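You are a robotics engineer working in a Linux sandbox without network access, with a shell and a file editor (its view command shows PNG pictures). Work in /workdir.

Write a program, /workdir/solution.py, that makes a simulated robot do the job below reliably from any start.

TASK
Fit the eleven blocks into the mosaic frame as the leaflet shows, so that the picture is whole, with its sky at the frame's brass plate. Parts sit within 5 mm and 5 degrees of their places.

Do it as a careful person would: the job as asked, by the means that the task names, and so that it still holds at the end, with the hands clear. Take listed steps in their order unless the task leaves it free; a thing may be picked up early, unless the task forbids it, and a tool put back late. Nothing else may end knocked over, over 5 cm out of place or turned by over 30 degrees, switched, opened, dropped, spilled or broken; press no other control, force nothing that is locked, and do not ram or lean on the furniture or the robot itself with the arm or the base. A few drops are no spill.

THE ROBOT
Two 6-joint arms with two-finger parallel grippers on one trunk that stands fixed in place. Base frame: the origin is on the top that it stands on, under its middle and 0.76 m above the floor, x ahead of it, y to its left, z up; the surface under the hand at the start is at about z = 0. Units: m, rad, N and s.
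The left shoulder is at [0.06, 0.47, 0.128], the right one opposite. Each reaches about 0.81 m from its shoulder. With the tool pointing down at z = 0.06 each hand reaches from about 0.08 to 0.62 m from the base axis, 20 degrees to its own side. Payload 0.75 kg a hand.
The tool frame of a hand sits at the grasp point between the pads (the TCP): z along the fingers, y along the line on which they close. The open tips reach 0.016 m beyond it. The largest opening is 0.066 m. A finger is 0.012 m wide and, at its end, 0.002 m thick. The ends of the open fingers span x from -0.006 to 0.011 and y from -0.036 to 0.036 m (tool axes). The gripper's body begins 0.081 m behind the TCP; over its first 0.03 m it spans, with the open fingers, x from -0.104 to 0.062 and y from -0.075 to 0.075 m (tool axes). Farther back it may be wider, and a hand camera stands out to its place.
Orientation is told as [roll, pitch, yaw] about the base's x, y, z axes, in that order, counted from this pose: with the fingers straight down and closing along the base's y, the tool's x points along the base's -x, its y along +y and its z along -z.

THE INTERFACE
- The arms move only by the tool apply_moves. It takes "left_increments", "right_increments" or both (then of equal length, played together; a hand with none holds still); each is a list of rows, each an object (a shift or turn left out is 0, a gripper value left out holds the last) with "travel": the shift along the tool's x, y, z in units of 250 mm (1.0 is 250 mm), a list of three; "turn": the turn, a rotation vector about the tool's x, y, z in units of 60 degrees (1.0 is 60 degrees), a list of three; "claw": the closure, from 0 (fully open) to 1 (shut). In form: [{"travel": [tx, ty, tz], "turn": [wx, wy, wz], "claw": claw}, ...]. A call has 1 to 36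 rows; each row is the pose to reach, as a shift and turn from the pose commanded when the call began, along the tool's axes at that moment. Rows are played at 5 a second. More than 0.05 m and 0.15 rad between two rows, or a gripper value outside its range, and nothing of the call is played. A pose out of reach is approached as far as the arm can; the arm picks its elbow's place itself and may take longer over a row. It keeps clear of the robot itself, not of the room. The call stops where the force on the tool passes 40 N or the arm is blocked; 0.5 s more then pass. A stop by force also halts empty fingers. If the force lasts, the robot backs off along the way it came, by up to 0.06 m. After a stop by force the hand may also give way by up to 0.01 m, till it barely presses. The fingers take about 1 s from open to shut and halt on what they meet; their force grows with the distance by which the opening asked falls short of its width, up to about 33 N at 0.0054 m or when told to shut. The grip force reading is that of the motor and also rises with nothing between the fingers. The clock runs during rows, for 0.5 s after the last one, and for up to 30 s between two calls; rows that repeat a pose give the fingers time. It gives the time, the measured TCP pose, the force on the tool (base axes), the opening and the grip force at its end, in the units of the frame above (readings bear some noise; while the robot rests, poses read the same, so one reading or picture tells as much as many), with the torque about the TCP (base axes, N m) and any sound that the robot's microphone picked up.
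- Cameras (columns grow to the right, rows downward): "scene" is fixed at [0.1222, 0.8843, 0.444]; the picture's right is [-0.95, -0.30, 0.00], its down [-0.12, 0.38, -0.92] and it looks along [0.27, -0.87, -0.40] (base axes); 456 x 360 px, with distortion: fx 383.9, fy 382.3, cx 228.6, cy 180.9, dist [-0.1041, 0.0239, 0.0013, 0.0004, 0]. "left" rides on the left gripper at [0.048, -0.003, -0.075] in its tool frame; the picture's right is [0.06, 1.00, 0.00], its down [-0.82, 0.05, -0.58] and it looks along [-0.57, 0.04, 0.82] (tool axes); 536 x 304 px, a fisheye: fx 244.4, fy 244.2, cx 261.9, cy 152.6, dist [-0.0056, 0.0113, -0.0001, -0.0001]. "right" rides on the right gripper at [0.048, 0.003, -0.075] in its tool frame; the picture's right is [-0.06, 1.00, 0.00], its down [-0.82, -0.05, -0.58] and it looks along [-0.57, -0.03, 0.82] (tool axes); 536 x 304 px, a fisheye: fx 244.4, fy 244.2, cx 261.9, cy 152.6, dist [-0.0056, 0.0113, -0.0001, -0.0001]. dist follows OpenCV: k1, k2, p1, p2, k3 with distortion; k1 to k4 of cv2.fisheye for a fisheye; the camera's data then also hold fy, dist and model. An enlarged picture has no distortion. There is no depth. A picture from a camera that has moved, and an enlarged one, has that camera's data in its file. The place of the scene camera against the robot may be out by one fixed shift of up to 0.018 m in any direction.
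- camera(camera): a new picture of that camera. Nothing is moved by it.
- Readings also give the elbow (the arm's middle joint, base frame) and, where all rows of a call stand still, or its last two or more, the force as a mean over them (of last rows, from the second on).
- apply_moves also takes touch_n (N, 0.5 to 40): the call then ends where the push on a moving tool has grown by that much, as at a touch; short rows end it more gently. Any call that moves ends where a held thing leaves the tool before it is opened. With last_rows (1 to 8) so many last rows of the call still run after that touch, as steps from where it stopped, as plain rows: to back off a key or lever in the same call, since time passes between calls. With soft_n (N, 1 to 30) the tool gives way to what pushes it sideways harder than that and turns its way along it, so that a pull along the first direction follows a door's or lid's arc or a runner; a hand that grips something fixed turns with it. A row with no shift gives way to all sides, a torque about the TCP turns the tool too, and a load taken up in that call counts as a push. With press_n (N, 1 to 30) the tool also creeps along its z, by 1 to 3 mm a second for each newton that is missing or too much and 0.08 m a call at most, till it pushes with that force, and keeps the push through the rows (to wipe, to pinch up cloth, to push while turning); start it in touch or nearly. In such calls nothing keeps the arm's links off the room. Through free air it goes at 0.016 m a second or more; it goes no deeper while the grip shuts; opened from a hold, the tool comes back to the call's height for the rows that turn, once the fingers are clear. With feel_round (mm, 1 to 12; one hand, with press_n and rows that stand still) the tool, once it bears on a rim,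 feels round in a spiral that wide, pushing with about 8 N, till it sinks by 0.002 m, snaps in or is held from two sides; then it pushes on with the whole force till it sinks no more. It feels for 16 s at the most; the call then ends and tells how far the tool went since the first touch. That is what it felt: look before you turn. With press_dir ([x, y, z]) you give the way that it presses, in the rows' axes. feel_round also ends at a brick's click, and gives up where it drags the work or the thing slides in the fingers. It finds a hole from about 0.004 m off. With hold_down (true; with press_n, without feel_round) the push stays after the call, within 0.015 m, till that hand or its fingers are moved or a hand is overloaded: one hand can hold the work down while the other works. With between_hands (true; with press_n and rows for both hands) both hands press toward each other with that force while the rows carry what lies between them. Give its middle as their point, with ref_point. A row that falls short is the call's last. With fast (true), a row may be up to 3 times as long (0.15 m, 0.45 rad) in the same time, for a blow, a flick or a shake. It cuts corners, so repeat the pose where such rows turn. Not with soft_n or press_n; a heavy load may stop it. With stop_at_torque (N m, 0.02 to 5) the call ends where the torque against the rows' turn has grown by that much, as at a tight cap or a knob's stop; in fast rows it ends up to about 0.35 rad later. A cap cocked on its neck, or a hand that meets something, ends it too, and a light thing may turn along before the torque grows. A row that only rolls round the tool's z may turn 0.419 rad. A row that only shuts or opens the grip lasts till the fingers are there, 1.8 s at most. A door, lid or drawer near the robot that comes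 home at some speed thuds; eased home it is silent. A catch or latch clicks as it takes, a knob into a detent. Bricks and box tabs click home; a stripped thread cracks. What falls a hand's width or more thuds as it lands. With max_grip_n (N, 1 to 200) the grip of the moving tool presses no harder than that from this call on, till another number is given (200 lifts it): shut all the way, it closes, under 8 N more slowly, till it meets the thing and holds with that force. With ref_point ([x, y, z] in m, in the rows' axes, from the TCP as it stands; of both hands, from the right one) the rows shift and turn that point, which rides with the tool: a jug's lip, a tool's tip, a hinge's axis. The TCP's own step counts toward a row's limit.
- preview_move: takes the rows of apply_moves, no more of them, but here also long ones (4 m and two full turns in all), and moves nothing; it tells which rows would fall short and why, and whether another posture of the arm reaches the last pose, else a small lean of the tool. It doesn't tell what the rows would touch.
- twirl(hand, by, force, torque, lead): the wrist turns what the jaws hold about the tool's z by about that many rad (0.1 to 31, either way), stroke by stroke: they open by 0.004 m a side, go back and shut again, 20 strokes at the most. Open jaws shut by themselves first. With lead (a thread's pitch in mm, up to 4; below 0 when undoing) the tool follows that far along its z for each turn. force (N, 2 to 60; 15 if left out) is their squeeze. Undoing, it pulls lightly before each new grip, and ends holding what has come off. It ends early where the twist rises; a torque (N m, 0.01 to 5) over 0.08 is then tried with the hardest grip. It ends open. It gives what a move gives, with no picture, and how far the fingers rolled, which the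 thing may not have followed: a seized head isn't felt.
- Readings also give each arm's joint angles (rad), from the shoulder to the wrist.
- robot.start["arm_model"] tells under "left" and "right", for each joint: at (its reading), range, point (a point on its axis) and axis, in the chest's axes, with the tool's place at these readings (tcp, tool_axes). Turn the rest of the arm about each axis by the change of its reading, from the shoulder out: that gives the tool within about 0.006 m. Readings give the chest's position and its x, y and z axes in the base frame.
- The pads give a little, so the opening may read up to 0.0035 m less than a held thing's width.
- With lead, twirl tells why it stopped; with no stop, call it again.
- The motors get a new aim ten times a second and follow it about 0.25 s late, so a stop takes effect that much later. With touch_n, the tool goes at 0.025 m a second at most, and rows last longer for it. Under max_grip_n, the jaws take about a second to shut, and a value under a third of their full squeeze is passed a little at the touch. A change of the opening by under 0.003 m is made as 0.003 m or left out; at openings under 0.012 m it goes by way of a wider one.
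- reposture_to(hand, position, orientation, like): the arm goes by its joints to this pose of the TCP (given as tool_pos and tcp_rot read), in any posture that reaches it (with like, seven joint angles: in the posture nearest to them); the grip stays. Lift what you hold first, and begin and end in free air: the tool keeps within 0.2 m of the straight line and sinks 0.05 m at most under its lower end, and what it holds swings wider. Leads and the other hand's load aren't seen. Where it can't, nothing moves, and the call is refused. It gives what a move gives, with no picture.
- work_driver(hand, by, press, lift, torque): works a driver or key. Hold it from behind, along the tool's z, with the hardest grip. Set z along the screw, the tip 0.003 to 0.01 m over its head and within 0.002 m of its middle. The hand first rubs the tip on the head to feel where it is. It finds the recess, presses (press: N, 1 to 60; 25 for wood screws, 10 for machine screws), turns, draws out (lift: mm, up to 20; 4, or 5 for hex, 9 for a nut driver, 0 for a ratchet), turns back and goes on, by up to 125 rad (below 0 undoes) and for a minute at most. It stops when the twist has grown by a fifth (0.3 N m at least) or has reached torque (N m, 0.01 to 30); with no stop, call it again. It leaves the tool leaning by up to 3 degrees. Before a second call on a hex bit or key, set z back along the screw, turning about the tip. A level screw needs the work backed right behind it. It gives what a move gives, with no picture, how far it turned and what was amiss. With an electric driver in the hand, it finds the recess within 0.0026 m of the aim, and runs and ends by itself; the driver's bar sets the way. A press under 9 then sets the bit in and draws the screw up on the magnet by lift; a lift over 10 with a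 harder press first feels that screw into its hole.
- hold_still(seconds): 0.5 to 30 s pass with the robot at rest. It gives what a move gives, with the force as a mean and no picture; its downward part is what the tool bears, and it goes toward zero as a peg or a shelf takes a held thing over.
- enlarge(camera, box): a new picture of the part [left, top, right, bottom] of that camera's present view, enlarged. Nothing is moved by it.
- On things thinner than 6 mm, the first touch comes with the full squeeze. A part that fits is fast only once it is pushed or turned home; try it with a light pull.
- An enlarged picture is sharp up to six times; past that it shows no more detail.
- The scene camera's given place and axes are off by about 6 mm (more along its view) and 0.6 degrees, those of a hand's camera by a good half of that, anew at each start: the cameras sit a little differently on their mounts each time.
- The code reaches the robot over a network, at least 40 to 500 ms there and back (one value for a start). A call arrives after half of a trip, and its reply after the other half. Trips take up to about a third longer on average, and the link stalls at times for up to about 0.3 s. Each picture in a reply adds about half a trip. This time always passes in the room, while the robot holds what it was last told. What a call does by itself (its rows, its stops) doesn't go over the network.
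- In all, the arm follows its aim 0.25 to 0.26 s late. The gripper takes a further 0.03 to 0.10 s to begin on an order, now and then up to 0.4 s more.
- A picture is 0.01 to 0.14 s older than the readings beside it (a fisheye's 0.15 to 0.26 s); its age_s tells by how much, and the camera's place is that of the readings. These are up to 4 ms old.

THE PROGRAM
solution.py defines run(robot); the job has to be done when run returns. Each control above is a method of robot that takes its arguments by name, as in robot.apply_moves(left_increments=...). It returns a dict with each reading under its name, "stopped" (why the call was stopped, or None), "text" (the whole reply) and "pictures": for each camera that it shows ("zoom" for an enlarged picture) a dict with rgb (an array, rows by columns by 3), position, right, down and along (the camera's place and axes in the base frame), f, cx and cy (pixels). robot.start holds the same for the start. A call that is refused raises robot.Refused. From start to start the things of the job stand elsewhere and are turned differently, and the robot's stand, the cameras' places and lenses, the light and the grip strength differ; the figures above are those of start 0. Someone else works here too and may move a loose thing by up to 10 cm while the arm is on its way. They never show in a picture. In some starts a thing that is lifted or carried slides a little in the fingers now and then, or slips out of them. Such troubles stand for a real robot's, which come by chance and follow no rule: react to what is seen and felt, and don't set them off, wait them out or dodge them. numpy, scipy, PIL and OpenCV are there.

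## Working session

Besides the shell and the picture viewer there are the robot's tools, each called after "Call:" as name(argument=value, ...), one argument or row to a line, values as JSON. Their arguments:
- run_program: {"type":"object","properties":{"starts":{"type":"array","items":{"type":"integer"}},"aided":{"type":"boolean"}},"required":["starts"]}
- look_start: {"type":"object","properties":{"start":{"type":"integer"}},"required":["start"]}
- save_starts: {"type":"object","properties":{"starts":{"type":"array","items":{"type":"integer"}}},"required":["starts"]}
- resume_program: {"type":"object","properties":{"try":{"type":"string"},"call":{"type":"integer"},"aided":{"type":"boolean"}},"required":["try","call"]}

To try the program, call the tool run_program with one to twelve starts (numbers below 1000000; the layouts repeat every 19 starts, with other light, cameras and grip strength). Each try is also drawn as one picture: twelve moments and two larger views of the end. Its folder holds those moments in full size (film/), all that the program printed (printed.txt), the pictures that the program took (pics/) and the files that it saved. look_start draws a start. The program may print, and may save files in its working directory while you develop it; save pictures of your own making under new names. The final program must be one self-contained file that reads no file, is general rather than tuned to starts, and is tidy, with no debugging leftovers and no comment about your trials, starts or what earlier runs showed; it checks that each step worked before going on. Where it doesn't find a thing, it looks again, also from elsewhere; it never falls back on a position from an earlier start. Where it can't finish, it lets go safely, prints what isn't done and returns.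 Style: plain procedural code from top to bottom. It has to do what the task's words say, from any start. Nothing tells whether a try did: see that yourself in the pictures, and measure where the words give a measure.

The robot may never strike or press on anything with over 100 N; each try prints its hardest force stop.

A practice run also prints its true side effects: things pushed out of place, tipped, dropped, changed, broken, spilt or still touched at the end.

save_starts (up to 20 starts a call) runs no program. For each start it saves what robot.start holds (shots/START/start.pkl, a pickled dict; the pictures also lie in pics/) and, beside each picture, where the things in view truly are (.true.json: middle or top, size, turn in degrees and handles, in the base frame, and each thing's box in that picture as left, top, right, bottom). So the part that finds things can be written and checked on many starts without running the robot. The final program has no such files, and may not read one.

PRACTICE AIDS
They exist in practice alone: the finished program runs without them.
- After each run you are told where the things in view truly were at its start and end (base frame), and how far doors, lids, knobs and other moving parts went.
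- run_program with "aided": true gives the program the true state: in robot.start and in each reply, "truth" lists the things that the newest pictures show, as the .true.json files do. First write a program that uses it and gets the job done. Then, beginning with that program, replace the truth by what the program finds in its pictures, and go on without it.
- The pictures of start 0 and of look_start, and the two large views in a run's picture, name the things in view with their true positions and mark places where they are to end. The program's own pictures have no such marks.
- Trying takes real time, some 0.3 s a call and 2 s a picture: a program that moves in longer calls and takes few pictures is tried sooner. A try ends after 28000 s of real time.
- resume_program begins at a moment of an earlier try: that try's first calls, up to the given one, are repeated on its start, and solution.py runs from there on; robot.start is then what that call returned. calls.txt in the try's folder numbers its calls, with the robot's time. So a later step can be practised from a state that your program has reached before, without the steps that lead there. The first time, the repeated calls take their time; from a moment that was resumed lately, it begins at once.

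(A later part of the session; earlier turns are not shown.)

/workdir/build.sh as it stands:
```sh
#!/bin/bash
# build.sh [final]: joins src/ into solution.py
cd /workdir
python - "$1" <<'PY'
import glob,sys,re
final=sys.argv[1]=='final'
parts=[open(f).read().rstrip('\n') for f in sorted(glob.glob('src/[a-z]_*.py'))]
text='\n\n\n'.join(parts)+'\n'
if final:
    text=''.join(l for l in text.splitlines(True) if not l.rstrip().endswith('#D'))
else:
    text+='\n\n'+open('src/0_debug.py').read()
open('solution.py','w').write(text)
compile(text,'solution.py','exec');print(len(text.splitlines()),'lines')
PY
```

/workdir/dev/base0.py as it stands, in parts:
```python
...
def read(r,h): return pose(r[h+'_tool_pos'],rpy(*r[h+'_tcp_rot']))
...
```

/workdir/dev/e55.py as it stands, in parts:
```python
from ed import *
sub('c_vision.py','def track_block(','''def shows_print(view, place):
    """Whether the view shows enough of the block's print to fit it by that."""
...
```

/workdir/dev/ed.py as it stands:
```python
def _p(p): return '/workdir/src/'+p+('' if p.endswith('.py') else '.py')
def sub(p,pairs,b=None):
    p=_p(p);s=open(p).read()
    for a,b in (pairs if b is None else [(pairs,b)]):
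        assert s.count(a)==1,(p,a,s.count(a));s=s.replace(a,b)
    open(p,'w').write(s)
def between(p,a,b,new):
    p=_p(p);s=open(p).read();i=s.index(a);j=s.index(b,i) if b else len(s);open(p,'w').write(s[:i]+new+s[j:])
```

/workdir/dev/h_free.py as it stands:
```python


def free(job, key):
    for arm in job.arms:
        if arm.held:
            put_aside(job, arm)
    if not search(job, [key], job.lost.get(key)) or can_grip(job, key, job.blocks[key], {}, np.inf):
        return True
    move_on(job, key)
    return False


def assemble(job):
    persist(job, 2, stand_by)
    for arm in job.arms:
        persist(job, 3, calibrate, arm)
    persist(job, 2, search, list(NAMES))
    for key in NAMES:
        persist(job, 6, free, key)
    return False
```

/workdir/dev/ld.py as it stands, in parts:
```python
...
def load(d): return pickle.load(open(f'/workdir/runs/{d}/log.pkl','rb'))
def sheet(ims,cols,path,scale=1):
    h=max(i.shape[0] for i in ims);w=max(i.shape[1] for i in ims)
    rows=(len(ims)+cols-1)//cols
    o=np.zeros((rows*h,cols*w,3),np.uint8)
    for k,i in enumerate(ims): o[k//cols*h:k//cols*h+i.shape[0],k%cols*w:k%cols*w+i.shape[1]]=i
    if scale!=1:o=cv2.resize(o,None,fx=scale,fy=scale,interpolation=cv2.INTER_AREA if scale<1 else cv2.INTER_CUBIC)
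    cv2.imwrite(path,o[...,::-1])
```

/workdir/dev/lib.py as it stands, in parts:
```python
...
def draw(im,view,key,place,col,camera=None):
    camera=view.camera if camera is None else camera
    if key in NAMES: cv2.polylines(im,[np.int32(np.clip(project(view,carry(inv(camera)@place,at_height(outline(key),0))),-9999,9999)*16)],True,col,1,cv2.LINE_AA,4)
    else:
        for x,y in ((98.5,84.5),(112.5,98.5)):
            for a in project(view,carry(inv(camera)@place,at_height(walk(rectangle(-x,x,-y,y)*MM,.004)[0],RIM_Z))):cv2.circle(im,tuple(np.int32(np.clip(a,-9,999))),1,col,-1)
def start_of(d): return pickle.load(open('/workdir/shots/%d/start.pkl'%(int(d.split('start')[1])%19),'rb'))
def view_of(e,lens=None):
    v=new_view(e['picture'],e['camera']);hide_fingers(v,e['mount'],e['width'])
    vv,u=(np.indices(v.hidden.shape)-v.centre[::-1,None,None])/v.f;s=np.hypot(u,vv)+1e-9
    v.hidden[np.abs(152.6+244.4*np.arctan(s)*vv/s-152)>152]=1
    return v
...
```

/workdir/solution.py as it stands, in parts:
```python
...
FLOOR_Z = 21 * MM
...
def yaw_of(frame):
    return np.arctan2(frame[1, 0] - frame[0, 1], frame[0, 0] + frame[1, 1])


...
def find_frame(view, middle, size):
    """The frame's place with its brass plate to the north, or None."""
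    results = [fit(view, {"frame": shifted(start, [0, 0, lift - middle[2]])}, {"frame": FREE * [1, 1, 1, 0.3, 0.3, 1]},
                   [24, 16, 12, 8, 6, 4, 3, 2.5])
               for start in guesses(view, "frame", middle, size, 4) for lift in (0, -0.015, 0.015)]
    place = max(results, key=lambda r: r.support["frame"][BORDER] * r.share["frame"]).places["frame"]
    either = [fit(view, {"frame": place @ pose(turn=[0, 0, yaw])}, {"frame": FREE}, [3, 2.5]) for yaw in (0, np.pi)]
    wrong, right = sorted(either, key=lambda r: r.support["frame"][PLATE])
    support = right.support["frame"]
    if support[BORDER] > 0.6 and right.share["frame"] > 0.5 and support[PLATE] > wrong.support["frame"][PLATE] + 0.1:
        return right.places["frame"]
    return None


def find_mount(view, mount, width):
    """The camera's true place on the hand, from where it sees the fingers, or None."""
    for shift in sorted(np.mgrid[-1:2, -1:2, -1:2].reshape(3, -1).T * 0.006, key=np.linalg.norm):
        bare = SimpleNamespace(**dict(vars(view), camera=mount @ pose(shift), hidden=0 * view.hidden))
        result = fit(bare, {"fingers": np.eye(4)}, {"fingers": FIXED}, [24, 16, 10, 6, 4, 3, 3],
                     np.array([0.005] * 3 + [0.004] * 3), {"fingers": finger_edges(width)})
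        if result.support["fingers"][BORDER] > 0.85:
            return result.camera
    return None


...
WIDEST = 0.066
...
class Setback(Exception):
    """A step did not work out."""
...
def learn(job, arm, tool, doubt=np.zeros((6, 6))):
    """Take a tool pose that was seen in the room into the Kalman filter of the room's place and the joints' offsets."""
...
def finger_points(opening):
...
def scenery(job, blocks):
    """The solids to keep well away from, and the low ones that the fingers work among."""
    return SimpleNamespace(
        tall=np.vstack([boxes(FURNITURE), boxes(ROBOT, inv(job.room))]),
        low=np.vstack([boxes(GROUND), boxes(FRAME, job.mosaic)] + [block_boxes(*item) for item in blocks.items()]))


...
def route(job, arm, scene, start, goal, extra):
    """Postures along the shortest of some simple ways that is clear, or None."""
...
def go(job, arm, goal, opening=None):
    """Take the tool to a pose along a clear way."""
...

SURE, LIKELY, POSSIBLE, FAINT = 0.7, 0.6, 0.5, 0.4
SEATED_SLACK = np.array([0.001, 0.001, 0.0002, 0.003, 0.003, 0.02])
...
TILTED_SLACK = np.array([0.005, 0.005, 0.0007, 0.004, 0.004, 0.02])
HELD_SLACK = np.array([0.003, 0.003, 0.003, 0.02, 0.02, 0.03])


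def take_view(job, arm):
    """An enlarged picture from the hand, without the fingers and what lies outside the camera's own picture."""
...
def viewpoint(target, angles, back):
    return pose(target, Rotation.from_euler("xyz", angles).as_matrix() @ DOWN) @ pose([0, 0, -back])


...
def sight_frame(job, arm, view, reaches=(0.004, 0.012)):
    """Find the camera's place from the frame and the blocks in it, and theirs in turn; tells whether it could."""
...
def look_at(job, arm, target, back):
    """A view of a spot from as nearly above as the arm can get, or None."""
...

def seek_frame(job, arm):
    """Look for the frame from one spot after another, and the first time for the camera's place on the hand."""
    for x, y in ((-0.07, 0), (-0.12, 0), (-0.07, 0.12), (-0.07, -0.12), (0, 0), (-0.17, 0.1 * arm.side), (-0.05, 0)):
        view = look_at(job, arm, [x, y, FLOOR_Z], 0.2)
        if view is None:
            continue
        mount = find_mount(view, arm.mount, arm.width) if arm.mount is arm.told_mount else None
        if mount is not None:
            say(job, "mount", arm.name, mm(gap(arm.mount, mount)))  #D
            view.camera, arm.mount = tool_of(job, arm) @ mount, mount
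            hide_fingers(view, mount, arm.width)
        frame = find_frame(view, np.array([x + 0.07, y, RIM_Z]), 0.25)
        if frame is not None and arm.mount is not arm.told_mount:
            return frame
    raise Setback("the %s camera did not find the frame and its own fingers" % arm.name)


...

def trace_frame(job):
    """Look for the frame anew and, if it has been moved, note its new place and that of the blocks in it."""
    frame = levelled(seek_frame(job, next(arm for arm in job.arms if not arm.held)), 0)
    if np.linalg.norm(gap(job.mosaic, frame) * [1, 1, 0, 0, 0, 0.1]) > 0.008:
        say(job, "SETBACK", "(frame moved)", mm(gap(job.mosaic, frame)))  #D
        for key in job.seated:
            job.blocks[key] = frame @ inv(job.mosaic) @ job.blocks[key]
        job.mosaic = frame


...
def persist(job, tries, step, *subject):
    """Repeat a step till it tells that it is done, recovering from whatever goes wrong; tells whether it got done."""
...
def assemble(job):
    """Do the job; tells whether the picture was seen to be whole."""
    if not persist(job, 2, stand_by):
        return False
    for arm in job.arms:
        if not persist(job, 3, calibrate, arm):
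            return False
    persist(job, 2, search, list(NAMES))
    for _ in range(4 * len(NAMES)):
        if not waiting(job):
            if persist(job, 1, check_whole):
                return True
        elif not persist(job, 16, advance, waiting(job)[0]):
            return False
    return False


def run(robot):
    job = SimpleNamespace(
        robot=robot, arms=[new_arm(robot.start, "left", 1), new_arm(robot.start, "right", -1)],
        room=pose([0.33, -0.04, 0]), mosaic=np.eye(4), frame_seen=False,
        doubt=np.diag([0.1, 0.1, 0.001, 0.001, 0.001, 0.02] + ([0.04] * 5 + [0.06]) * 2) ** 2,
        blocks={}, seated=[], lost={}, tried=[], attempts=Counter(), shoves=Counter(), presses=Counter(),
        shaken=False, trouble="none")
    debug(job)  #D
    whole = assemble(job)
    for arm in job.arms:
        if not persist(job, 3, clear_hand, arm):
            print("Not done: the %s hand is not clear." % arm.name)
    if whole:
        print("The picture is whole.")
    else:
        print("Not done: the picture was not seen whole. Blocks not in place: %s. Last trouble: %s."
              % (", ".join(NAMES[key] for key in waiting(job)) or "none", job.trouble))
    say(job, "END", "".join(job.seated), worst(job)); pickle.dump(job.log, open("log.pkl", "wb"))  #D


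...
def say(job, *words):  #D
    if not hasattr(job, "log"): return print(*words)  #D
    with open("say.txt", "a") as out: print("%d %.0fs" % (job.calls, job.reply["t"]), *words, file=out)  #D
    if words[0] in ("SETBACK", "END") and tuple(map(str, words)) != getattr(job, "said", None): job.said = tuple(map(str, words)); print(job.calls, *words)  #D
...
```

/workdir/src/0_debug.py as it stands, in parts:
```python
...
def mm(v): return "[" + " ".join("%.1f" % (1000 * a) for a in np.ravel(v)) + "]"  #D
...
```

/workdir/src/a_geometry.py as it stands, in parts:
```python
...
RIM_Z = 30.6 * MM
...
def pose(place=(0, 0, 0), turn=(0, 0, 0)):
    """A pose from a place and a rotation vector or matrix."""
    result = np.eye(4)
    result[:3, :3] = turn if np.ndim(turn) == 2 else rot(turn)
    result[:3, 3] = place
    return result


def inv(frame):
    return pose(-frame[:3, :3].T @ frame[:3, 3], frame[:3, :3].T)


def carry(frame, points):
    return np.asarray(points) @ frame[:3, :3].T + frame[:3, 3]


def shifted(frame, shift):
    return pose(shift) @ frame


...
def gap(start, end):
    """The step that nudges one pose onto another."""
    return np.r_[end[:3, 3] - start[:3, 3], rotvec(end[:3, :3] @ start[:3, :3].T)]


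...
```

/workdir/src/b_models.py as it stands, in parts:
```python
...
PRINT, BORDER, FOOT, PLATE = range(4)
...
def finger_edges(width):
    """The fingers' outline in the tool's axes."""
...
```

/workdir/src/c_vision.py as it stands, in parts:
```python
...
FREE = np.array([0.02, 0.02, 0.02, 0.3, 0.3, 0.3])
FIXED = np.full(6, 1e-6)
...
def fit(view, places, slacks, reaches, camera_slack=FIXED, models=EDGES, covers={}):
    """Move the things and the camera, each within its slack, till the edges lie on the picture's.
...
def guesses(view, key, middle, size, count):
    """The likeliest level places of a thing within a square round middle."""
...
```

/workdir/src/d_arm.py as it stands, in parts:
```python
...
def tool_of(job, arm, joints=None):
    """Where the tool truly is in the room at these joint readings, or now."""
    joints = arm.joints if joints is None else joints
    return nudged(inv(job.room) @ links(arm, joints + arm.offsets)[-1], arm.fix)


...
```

```bash
cd /workdir/dev; cat > t44.py <<'E'
from lib import *
old=find_mount
def new(view, mount, width):
    bare = [SimpleNamespace(**dict(vars(view), camera=mount @ pose(shift), hidden=0 * view.hidden))
            for shift in np.mgrid[-1:2, -1:2, -3:4].reshape(3, -1).T * 0.006]
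    R=[fit(each, {"fingers": np.eye(4)}, {"fingers": FIXED}, [24, 16, 10, 6, 4, 3, 3],
                    np.array([0.005] * 3 + [0.004] * 3), {"fingers": finger_edges(width)}) for each in bare]
    best=max(R,key=lambda result: result.support["fingers"][BORDER])
    wrong=max([r.support["fingers"][BORDER] for r in R if np.linalg.norm(gap(r.camera,best.camera)[:3])>.002]+[0])
    return best.camera,best.support["fingers"][BORDER],wrong
for d in sorted(os.listdir('../runs')):
    if d[:3] not in('038','041','044','040') or not os.path.exists('../runs/%s/log.pkl'%d):continue
    st=start_of(d);L=load(d)
    for h in ('left','right'):
        e=next((e for e in L if e['tag']=='view' and e['hand']==h),None)
        if e is None:continue
        m=e['mount'];o=old(view_of(e),m,e['width']);n,s,w=new(view_of(e),m,e['width'])
        print(d,h,'%.2f %.2f'%(s,w),mm(gap(m,n)),None if o is None else mm(gap(o,n)))
E
python t44.py
```

```text
038_start209 left 0.93 0.71 [2.4 0.3 -3.6 -2.3 0.2 2.3] [0.0 -0.1 0.0 -0.4 -0.3 -0.2]
038_start209 right 0.93 0.76 [0.5 -4.1 -1.0 -0.2 -1.5 0.3] [0.0 0.0 0.0 0.0 -0.3 0.0]
038_start210 left 0.97 0.68 [1.5 -1.0 -1.1 0.8 -0.4 -2.4] [0.0 -0.0 0.0 -0.3 -0.3 -0.2]
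038_start210 right 0.95 0.67 [-0.1 1.4 -1.8 -1.3 0.2 2.0] [0.0 -0.0 -0.0 -0.4 -0.1 -0.2]
038_start211 left 0.95 0.67 [-1.8 2.2 -2.6 -0.3 -0.7 -0.5] [0.0 -0.0 -0.0 -0.3 -0.0 -0.2]
038_start211 right 0.80 0.63 [2.8 -0.3 -1.0 0.3 -0.2 0.3] None
038_start212 left 0.97 0.61 [0.6 3.1 -1.4 -1.4 0.1 1.7] [0.0 -0.0 0.0 -0.0 -0.3 -0.0]
038_start212 right 0.97 0.53 [0.9 -1.4 2.7 -0.2 -1.1 -0.1] [0.0 -0.0 0.0 -0.3 -0.3 -0.2]
038_start216 left 0.97 0.67 [-6.8 -2.6 1.6 0.7 -0.3 -2.2] [-0.0 -0.0 0.0 -0.3 0.0 -0.2]
038_start216 right 0.95 0.66 [-0.4 2.0 1.0 -2.2 -0.1 3.0] [0.0 -0.0 -0.0 -0.3 -0.0 -0.2]
038_start222 left 0.95 0.64 [-2.0 -1.4 -0.1 -1.9 -0.3 1.7] [0.0 -0.0 0.0 -0.4 -0.2 -0.2]
038_start222 right 0.91 0.68 [-2.4 1.9 6.4 -1.0 0.3 1.7] [0.0 0.0 0.0 0.0 -0.3 0.0]
038_start223 left 0.92 0.59 [0.1 -0.8 4.8 -1.1 -0.4 -0.0] [0.0 -0.0 0.0 -0.4 -0.3 -0.2]
038_start223 right 0.95 0.68 [-5.2 -0.1 5.2 -1.0 -0.5 1.1] [-0.0 -0.0 0.0 -0.3 0.0 -0.2]
038_start224 left 0.97 0.65 [3.6 -0.8 -2.7 -1.4 -0.3 0.9] [0.0 -0.0 -0.0 -0.3 -0.3 -0.2]
038_start224 right 0.94 0.66 [1.9 0.8 0.0 1.1 -0.6 -2.2] [0.0 -0.0 0.0 -0.3 -0.3 -0.2]
038_start229 left 0.97 0.66 [1.6 -2.0 -2.8 0.3 -0.5 -1.1] [0.0 -0.0 0.0 -0.3 -0.3 -0.2]
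038_start229 right 0.80 0.60 [0.7 -0.3 -2.6 -2.3 -0.3 4.2] None
038_start248 left 0.97 0.67 [-4.7 -1.4 7.2 -0.5 -0.1 0.7] [0.0 -0.0 0.0 -0.3 -0.2 -0.2]
038_start248 right 0.95 0.66 [1.7 -0.0 -2.4 -0.2 -0.7 -0.5] [0.0 -0.0 0.0 -0.3 -0.3 -0.2]
040_start228 left 0.95 0.70 [1.7 -0.2 1.7 -2.4 -0.4 2.4] [0.0 -0.0 0.0 -0.4 -0.3 -0.2]
040_start228 right 0.95 0.80 [1.2 0.5 -0.3 -0.0 0.2 0.2] [0.0 -0.0 0.0 -0.3 -0.3 -0.2]
040_start247 left 0.95 0.63 [-4.9 2.2 5.8 1.5 -0.6 -3.2] [0.0 0.0 0.0 0.0 0.0 0.0]
040_start247 right 0.90 0.70 [-4.3 -4.1 -0.6 1.3 -0.8 -3.0] [0.0 -0.0 -0.0 0.0 -0.0 0.0]
041_start228 left 0.94 0.72 [1.7 -0.3 1.7 -2.5 -0.4 2.5] [0.0 -0.0 0.0 -0.4 -0.3 -0.2]
041_start228 right 0.95 0.72 [1.2 0.5 -0.3 -0.0 0.2 0.2] [0.0 -0.0 0.0 -0.3 -0.3 -0.2]
041_start266 left 0.91 0.61 [-5.8 -1.2 7.3 0.8 -0.5 -2.7] [0.0 -0.0 0.0 -0.4 -0.2 -0.2]
041_start266 right 0.95 0.70 [-4.2 0.3 5.6 0.6 -1.0 -0.8] [0.0 0.0 0.0 0.0 -0.3 0.0]
041_start285 left 0.94 0.56 [-6.1 1.9 14.6 -0.6 -0.4 0.2] None
041_start285 right 0.95 0.66 [3.4 -1.7 -3.4 -2.1 -0.4 3.2] [0.0 -0.0 0.0 -0.3 -0.4 -0.2]
044_start235 left 0.95 0.66 [3.5 1.2 -1.8 1.2 0.1 -2.2] [-0.0 -0.0 -0.1 0.0 0.3 -0.0]
044_start235 right 0.93 0.67 [2.6 -0.1 -1.2 -0.7 -0.0 1.5] [0.0 0.0 0.0 0.0 -0.3 -0.0]
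044_start241 left 0.95 0.70 [1.9 -0.4 1.0 0.1 0.3 -1.6] [0.0 -0.0 0.0 -0.4 -0.3 -0.2]
044_start241 right 0.84 0.80 [-5.8 2.1 0.8 -1.2 -0.2 2.0] None
044_start242 left 0.81 0.67 [-3.9 4.4 3.7 -0.1 -0.4 -0.9] None
044_start242 right 0.95 0.80 [-0.6 1.3 4.2 -0.4 -0.9 -0.7] [0.0 -0.0 0.0 -0.3 -0.3 -0.2]
044_start243 left 0.97 0.67 [6.1 -1.2 -1.9 1.0 -0.0 -2.5] [0.0 -0.0 -0.0 -0.3 -0.3 -0.2]
044_start243 right 0.97 0.80 [-4.8 -0.2 5.2 -0.1 -0.7 -0.4] [-0.0 -0.0 0.0 -0.3 0.0 -0.2]
044_start254 left 0.95 0.66 [6.2 -0.8 -5.0 -1.8 0.0 1.8] [0.0 -0.1 -0.0 -0.4 -0.4 -0.2]
044_start254 right 0.94 0.67 [1.1 -0.1 -4.7 -0.6 -0.5 1.2] [0.0 -0.0 0.0 -0.3 -0.3 -0.2]
044_start261 left 0.94 0.57 [1.7 -0.7 2.5 -1.6 -0.4 0.7] [0.0 -0.0 0.0 -0.3 -0.3 -0.2]
044_start261 right 0.94 0.73 [2.2 2.0 1.5 -2.5 0.3 3.7] [0.0 0.0 0.0 0.0 -0.3 0.0]
044_start267 left 0.97 0.68 [-1.2 -0.0 -2.8 2.8 -0.3 -6.7] [0.0 -0.0 0.0 -0.4 -0.3 -0.2]
044_start267 right 0.95 0.78 [0.7 2.5 -2.1 0.6 -0.1 -2.0] [0.0 -0.0 -0.0 -0.3 -0.0 -0.2]
044_start286 left 0.97 0.64 [3.9 -3.7 -3.7 -1.1 -0.5 1.1] [0.0 -0.0 -0.0 -0.3 -0.3 -0.2]
044_start286 right 0.81 0.76 [-4.0 0.3 -0.0 -2.1 0.0 4.2] None
```

```bash
cd /workdir/dev; cat > t45.py <<'E'
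from lib import *
def ff(view, middle, size):
    results = [fit(view, {"frame": shifted(start, [0, 0, lift - middle[2]])}, {"frame": FREE * [1, 1, 1, 0.3, 0.3, 1]},
                   [24, 16, 12, 8, 6, 4, 3, 2.5])
               for start in guesses(view, "frame", middle, size, 4) for lift in (0, -0.015, 0.015)]
    place = max(results, key=lambda r: r.support["frame"][BORDER] * r.share["frame"]).places["frame"]
    either = [fit(view, {"frame": place @ pose(turn=[0, 0, yaw])}, {"frame": FREE}, [3, 2.5]) for yaw in (0, np.pi)]
    wrong, right = sorted(either, key=lambda r: r.support["frame"][PLATE])
    return right,wrong
ims=[]
for d in sorted(os.listdir('../runs')):
    if d[:3] not in('038','041','044') or not os.path.exists('../runs/%s/log.pkl'%d):continue
    L=[e for e in load(d) if e['tag']=='view']
    for h in ('left','right'):
        V=[e for e in L if e['hand']==h];i=next((i for i,e in enumerate(V) if 'frame_fit' in e),None)
        if not i: continue
        e=dict(V[i-1]);m=V[i]['mount'];e['camera']=e['camera']@inv(e['mount'])@m;e['mount']=m
        v=view_of(e);c=carry(e['camera']@inv(m),[0,0,.2]);r,w=ff(v,np.array([c[0]+.07,c[1],RIM_Z]),.25)
        print(d,h,e['call'],'border %.2f share %.2f plate %.2f/%.2f'%(r.support['frame'][BORDER],r.share['frame'],r.support['frame'][PLATE],w.support['frame'][PLATE]),'next %.2f'%V[i]['frame_fit'].agreement,mm(gap(tool_of.__globals__['np'].eye(4),V[i]['frame_fit'].camera@inv(V[i]['camera'])))[:0])
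        if d=='044_start286' or r.support['frame'][BORDER]<.8:
            im=e['picture']['rgb'].copy();draw(im,v,'frame',r.places['frame'],(0,255,0));ims.append(im)
sheet(ims[:6],3,'../v/a.png',.8)
E
python t45.py
```

```text
038_start209 left 4 border 0.97 share 0.83 plate 0.57/0.00 next 0.92 
038_start209 right 15 border 0.87 share 0.91 plate 0.34/0.00 next 0.95 
038_start210 left 4 border 0.95 share 0.87 plate 0.23/0.00 next 0.88 
038_start210 right 15 border 0.87 share 0.83 plate 0.77/0.00 next 0.86 
038_start211 left 4 border 0.92 share 0.88 plate 0.56/0.00 next 0.86 
038_start211 right 21 border 0.96 share 0.64 plate 0.78/0.00 next 0.95 
038_start212 left 4 border 0.95 share 0.86 plate 0.52/0.00 next 0.93 
038_start212 right 15 border 0.91 share 0.86 plate 0.53/0.00 next 0.92 
038_start216 left 4 border 0.95 share 0.84 plate 0.60/0.00 next 0.94 
038_start216 right 15 border 0.90 share 0.89 plate 0.41/0.00 next 0.94 
038_start222 left 4 border 0.96 share 0.86 plate 0.58/0.00 next 0.93 
038_start222 right 15 border 0.85 share 0.94 plate 0.23/0.00 next 0.95 
038_start223 left 4 border 0.93 share 0.89 plate 0.25/0.00 next 0.87 
038_start223 right 15 border 0.97 share 0.89 plate 0.75/0.00 next 0.91 
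038_start224 left 4 border 0.86 share 0.81 plate 0.42/0.00 next 0.96 
038_start224 right 10 border 0.94 share 0.88 plate 0.71/0.00 next 0.90 
038_start229 left 4 border 0.96 share 0.87 plate 0.44/0.00 next 0.89 
038_start229 right 17 border 0.97 share 0.88 plate 0.36/0.00 next 0.88 
038_start248 left 4 border 0.96 share 0.87 plate 0.77/0.00 next 0.93 
038_start248 right 15 border 0.83 share 0.88 plate 0.32/0.00 next 0.89 
041_start228 left 4 border 0.96 share 0.83 plate 0.32/0.00 next 0.92 
041_start228 right 15 border 0.87 share 0.93 plate 0.36/0.00 next 0.95 
041_start266 left 4 border 0.96 share 0.83 plate 0.43/0.00 next 0.92 
041_start266 right 15 border 0.85 share 0.88 plate 0.41/0.00 next 0.94 
041_start285 left 26 border 0.99 share 0.65 plate 0.92/0.00 next 0.92 
041_start285 right 37 border 0.85 share 0.90 plate 0.81/0.00 next 0.95 
044_start235 left 4 border 0.96 share 0.85 plate 0.47/0.00 next 0.91 
044_start235 right 15 border 0.97 share 0.89 plate 0.28/0.00 next 0.93 
044_start241 left 4 border 0.95 share 0.85 plate 0.40/0.00 next 0.93 
044_start241 right 21 border 0.76 share 0.65 plate 0.47/0.00 next 0.64 
044_start242 left 6 border 0.84 share 0.93 plate 0.35/0.00 next 0.93 
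044_start242 right 17 border 0.95 share 0.92 plate 0.38/0.00 next 0.90 
044_start243 left 4 border 0.89 share 0.82 plate 0.51/0.00 next 0.94 
044_start243 right 10 border 0.93 share 0.90 plate 0.67/0.00 next 0.90 
044_start254 left 4 border 0.96 share 0.85 plate 0.42/0.00 next 0.77 
044_start254 right 15 border 0.92 share 0.88 plate 0.46/0.00 next 0.94 
044_start261 left 4 border 0.93 share 0.89 plate 0.42/0.00 next 0.91 
044_start261 right 15 border 0.97 share 0.89 plate 0.71/0.00 next 0.93 
044_start267 left 4 border 0.96 share 0.87 plate 0.62/0.00 next 0.94 
044_start267 right 15 border 0.88 share 0.86 plate 0.43/0.00 next 0.86 
044_start286 left 4 border 0.96 share 0.86 plate 0.55/0.00 next 0.93 
044_start286 right 21 border 0.86 share 0.65 plate 0.50/0.00 next 0.34 
```

```bash
cd /workdir/dev; cat > e58.py <<'E'
from ed import *
between('c_vision','def find_mount(',None,'''def find_mount(view, mount, width):
    """The camera's true place on the hand, from where it sees the fingers, and its score."""
    bare = [SimpleNamespace(**dict(vars(view), camera=mount @ pose(shift), hidden=0 * view.hidden))
            for shift in np.mgrid[-1:2, -1:2, -3:4].reshape(3, -1).T * 0.006]
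    results = [fit(each, {"fingers": np.eye(4)}, {"fingers": FIXED}, [24, 16, 10, 6, 4, 3, 3],
                   np.array([0.005] * 3 + [0.004] * 3), {"fingers": finger_edges(width)}) for each in bare]
    return max(((result.camera, result.support["fingers"][BORDER]) for result in results), key=score_of)
''')
sub('c_vision','right.share["frame"] > 0.5','right.share["frame"] > 0.72')
between('e_look','def seek_frame(job, arm):','def trace_frame(','''def survey(job, arm):
    """Views of the middle of the table from one spot after another, each with the point that it is aimed at."""
    for x, y in ((-0.07, 0), (-0.12, 0), (-0.07, 0.06), (-0.07, -0.06), (0, 0), (-0.07, 0.13), (-0.07, -0.13), (-0.17, 0)):
        view = look_at(job, arm, [x, y, FLOOR_Z], 0.2)
        if view:
            yield view, np.array([x + 0.07, y, RIM_Z])


def seek_mount(job, arm):
    """Find the camera's place on the hand, with one thing after another behind the fingers till they show clearly."""
    best = (None, LIKELY)
    for view, _ in survey(job, arm):
        best = max(best, find_mount(view, arm.told_mount, arm.width), key=score_of)
        if best[1] > CLEAR:
            break
    if best[0] is None:
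        raise Setback("the %s camera did not find its fingers" % arm.name)
    say(job, "mount", arm.name, round(best[1], 2), mm(gap(arm.told_mount, best[0])))  #D
    arm.mount = best[0]


def seek_frame(job, arm):
    for view, middle in survey(job, arm):
        frame = find_frame(view, middle, 0.25)
        if frame is not None:
            return frame
    raise Setback("the %s camera did not find the frame" % arm.name)


def calibrate(job):
    """Find the frame with each hand, and from closer views of it the errors of the arm's joints."""
    job.doubt = np.diag([0.1, 0.1, 0.001, 0.001, 0.001, 0.02] + ([0.04] * 5 + [0.06]) * 2) ** 2
    for arm in job.arms:
        arm.offsets, arm.fix = np.zeros(6), np.zeros(6)
    for arm in job.arms:
        seek_mount(job, arm)
        frame, seen = seek_frame(job, arm), []
        job.mosaic = pose(turn=[0, 0, np.round(yaw_of(frame) / (np.pi / 2)) * np.pi / 2])
        learn(job, arm, job.mosaic @ inv(frame) @ tool_of(job, arm), np.diag([0.002] * 3 + [0.007] * 3) ** 2)
        for x, y, roll, yaw in ((-0.06, 0.05, 0, -1.5), (-0.05, 0, -0.45, 0.9), (0.02, 0.17, 0.2, -1.7)):
            goal = viewpoint([x, y * arm.side, FLOOR_Z], [roll * arm.side, 0, yaw * arm.side], 0.11)
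            if route(job, arm, scenery(job, job.blocks), tool_of(job, arm), goal, finger_points(WIDEST)):
                go(job, arm, goal)
                seen.append(sight_frame(job, arm, take_view(job, arm), (0.012, 0.025)))
        say(job, "calibrated", arm.name, seen, mm(arm.offsets), mm(gap(np.eye(4), job.room)))  #D
        if sum(seen) <= len(seen) / 2:
            raise Setback("the %s camera's views of the frame do not agree" % arm.name)
    return True


''')
sub('e_look','SURE, LIKELY, POSSIBLE, FAINT = 0.7, 0.6, 0.5, 0.4','CLEAR, SURE, LIKELY, POSSIBLE, FAINT = 0.85, 0.7, 0.6, 0.5, 0.4')
sub('g_task','''    if not persist(job, 2, stand_by):
        return False
    for arm in job.arms:
        if not persist(job, 3, calibrate, arm):
            return False
''','''    if not (persist(job, 2, stand_by) and persist(job, 4, calibrate)):
        return False
''')
sub('g_task','''        room=pose([0.33, -0.04, 0]), mosaic=np.eye(4), frame_seen=False,
        doubt=np.diag([0.1, 0.1, 0.001, 0.001, 0.001, 0.02] + ([0.04] * 5 + [0.06]) * 2) ** 2,
''','''        room=pose([0.33, -0.04, 0]), mosaic=np.eye(4), doubt=None, frame_seen=False,
''')
E
python e58.py; cd ..; grep -n "def score_of" -A3 src/*.py; sed -i 's/^    for arm in job.arms:\n        persist(job, 3, calibrate, arm)//' dev/h_free.py; python - <<'E'
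p='/workdir/dev/h_free.py';s=open(p).read()
s=s.replace("    for arm in job.arms:\n        persist(job, 3, calibrate, arm)\n","    persist(job, 3, calibrate)\n");open(p,'w').write(s)
E
./build.sh; cat dev/h_free.py >> solution.py; tail -12 solution.py
```

```text
src/c_vision.py:8:def score_of(found):
src/c_vision.py-9-    return found[1]
src/c_vision.py-10-
src/c_vision.py-11-
2179 lines
        return True
    move_on(job, key)
    return False


def assemble(job):
    persist(job, 2, stand_by)
    persist(job, 3, calibrate)
    persist(job, 2, search, list(NAMES))
    for key in NAMES:
        persist(job, 6, free, key)
    return False
```

```bash
cd /workdir/dev; python - <<'E'
from ed import *
sub('e_look','''    job.doubt = np.diag([0.1,''','''    job.room = ROUGH_ROOM
    job.doubt = np.diag([0.1,''')
sub('e_look','HELD_SLACK = np.array([0.003, 0.003, 0.003, 0.02, 0.02, 0.03])\n','HELD_SLACK = np.array([0.003, 0.003, 0.003, 0.02, 0.02, 0.03])\nROUGH_ROOM = pose([0.33, -0.04, 0])  # where the room\'s origin, under the frame\'s middle, is sought first\n')
sub('g_task','room=pose([0.33, -0.04, 0])','room=ROUGH_ROOM')
E
cd ..; ./build.sh; cat dev/h_free.py >> solution.py; python -c "print([(s,s%19) for s in (299,318,337,356,300,311,317,305)])"
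```

```text
2181 lines
[(299, 14), (318, 14), (337, 14), (356, 14), (300, 15), (311, 7), (317, 13), (305, 1)]
```

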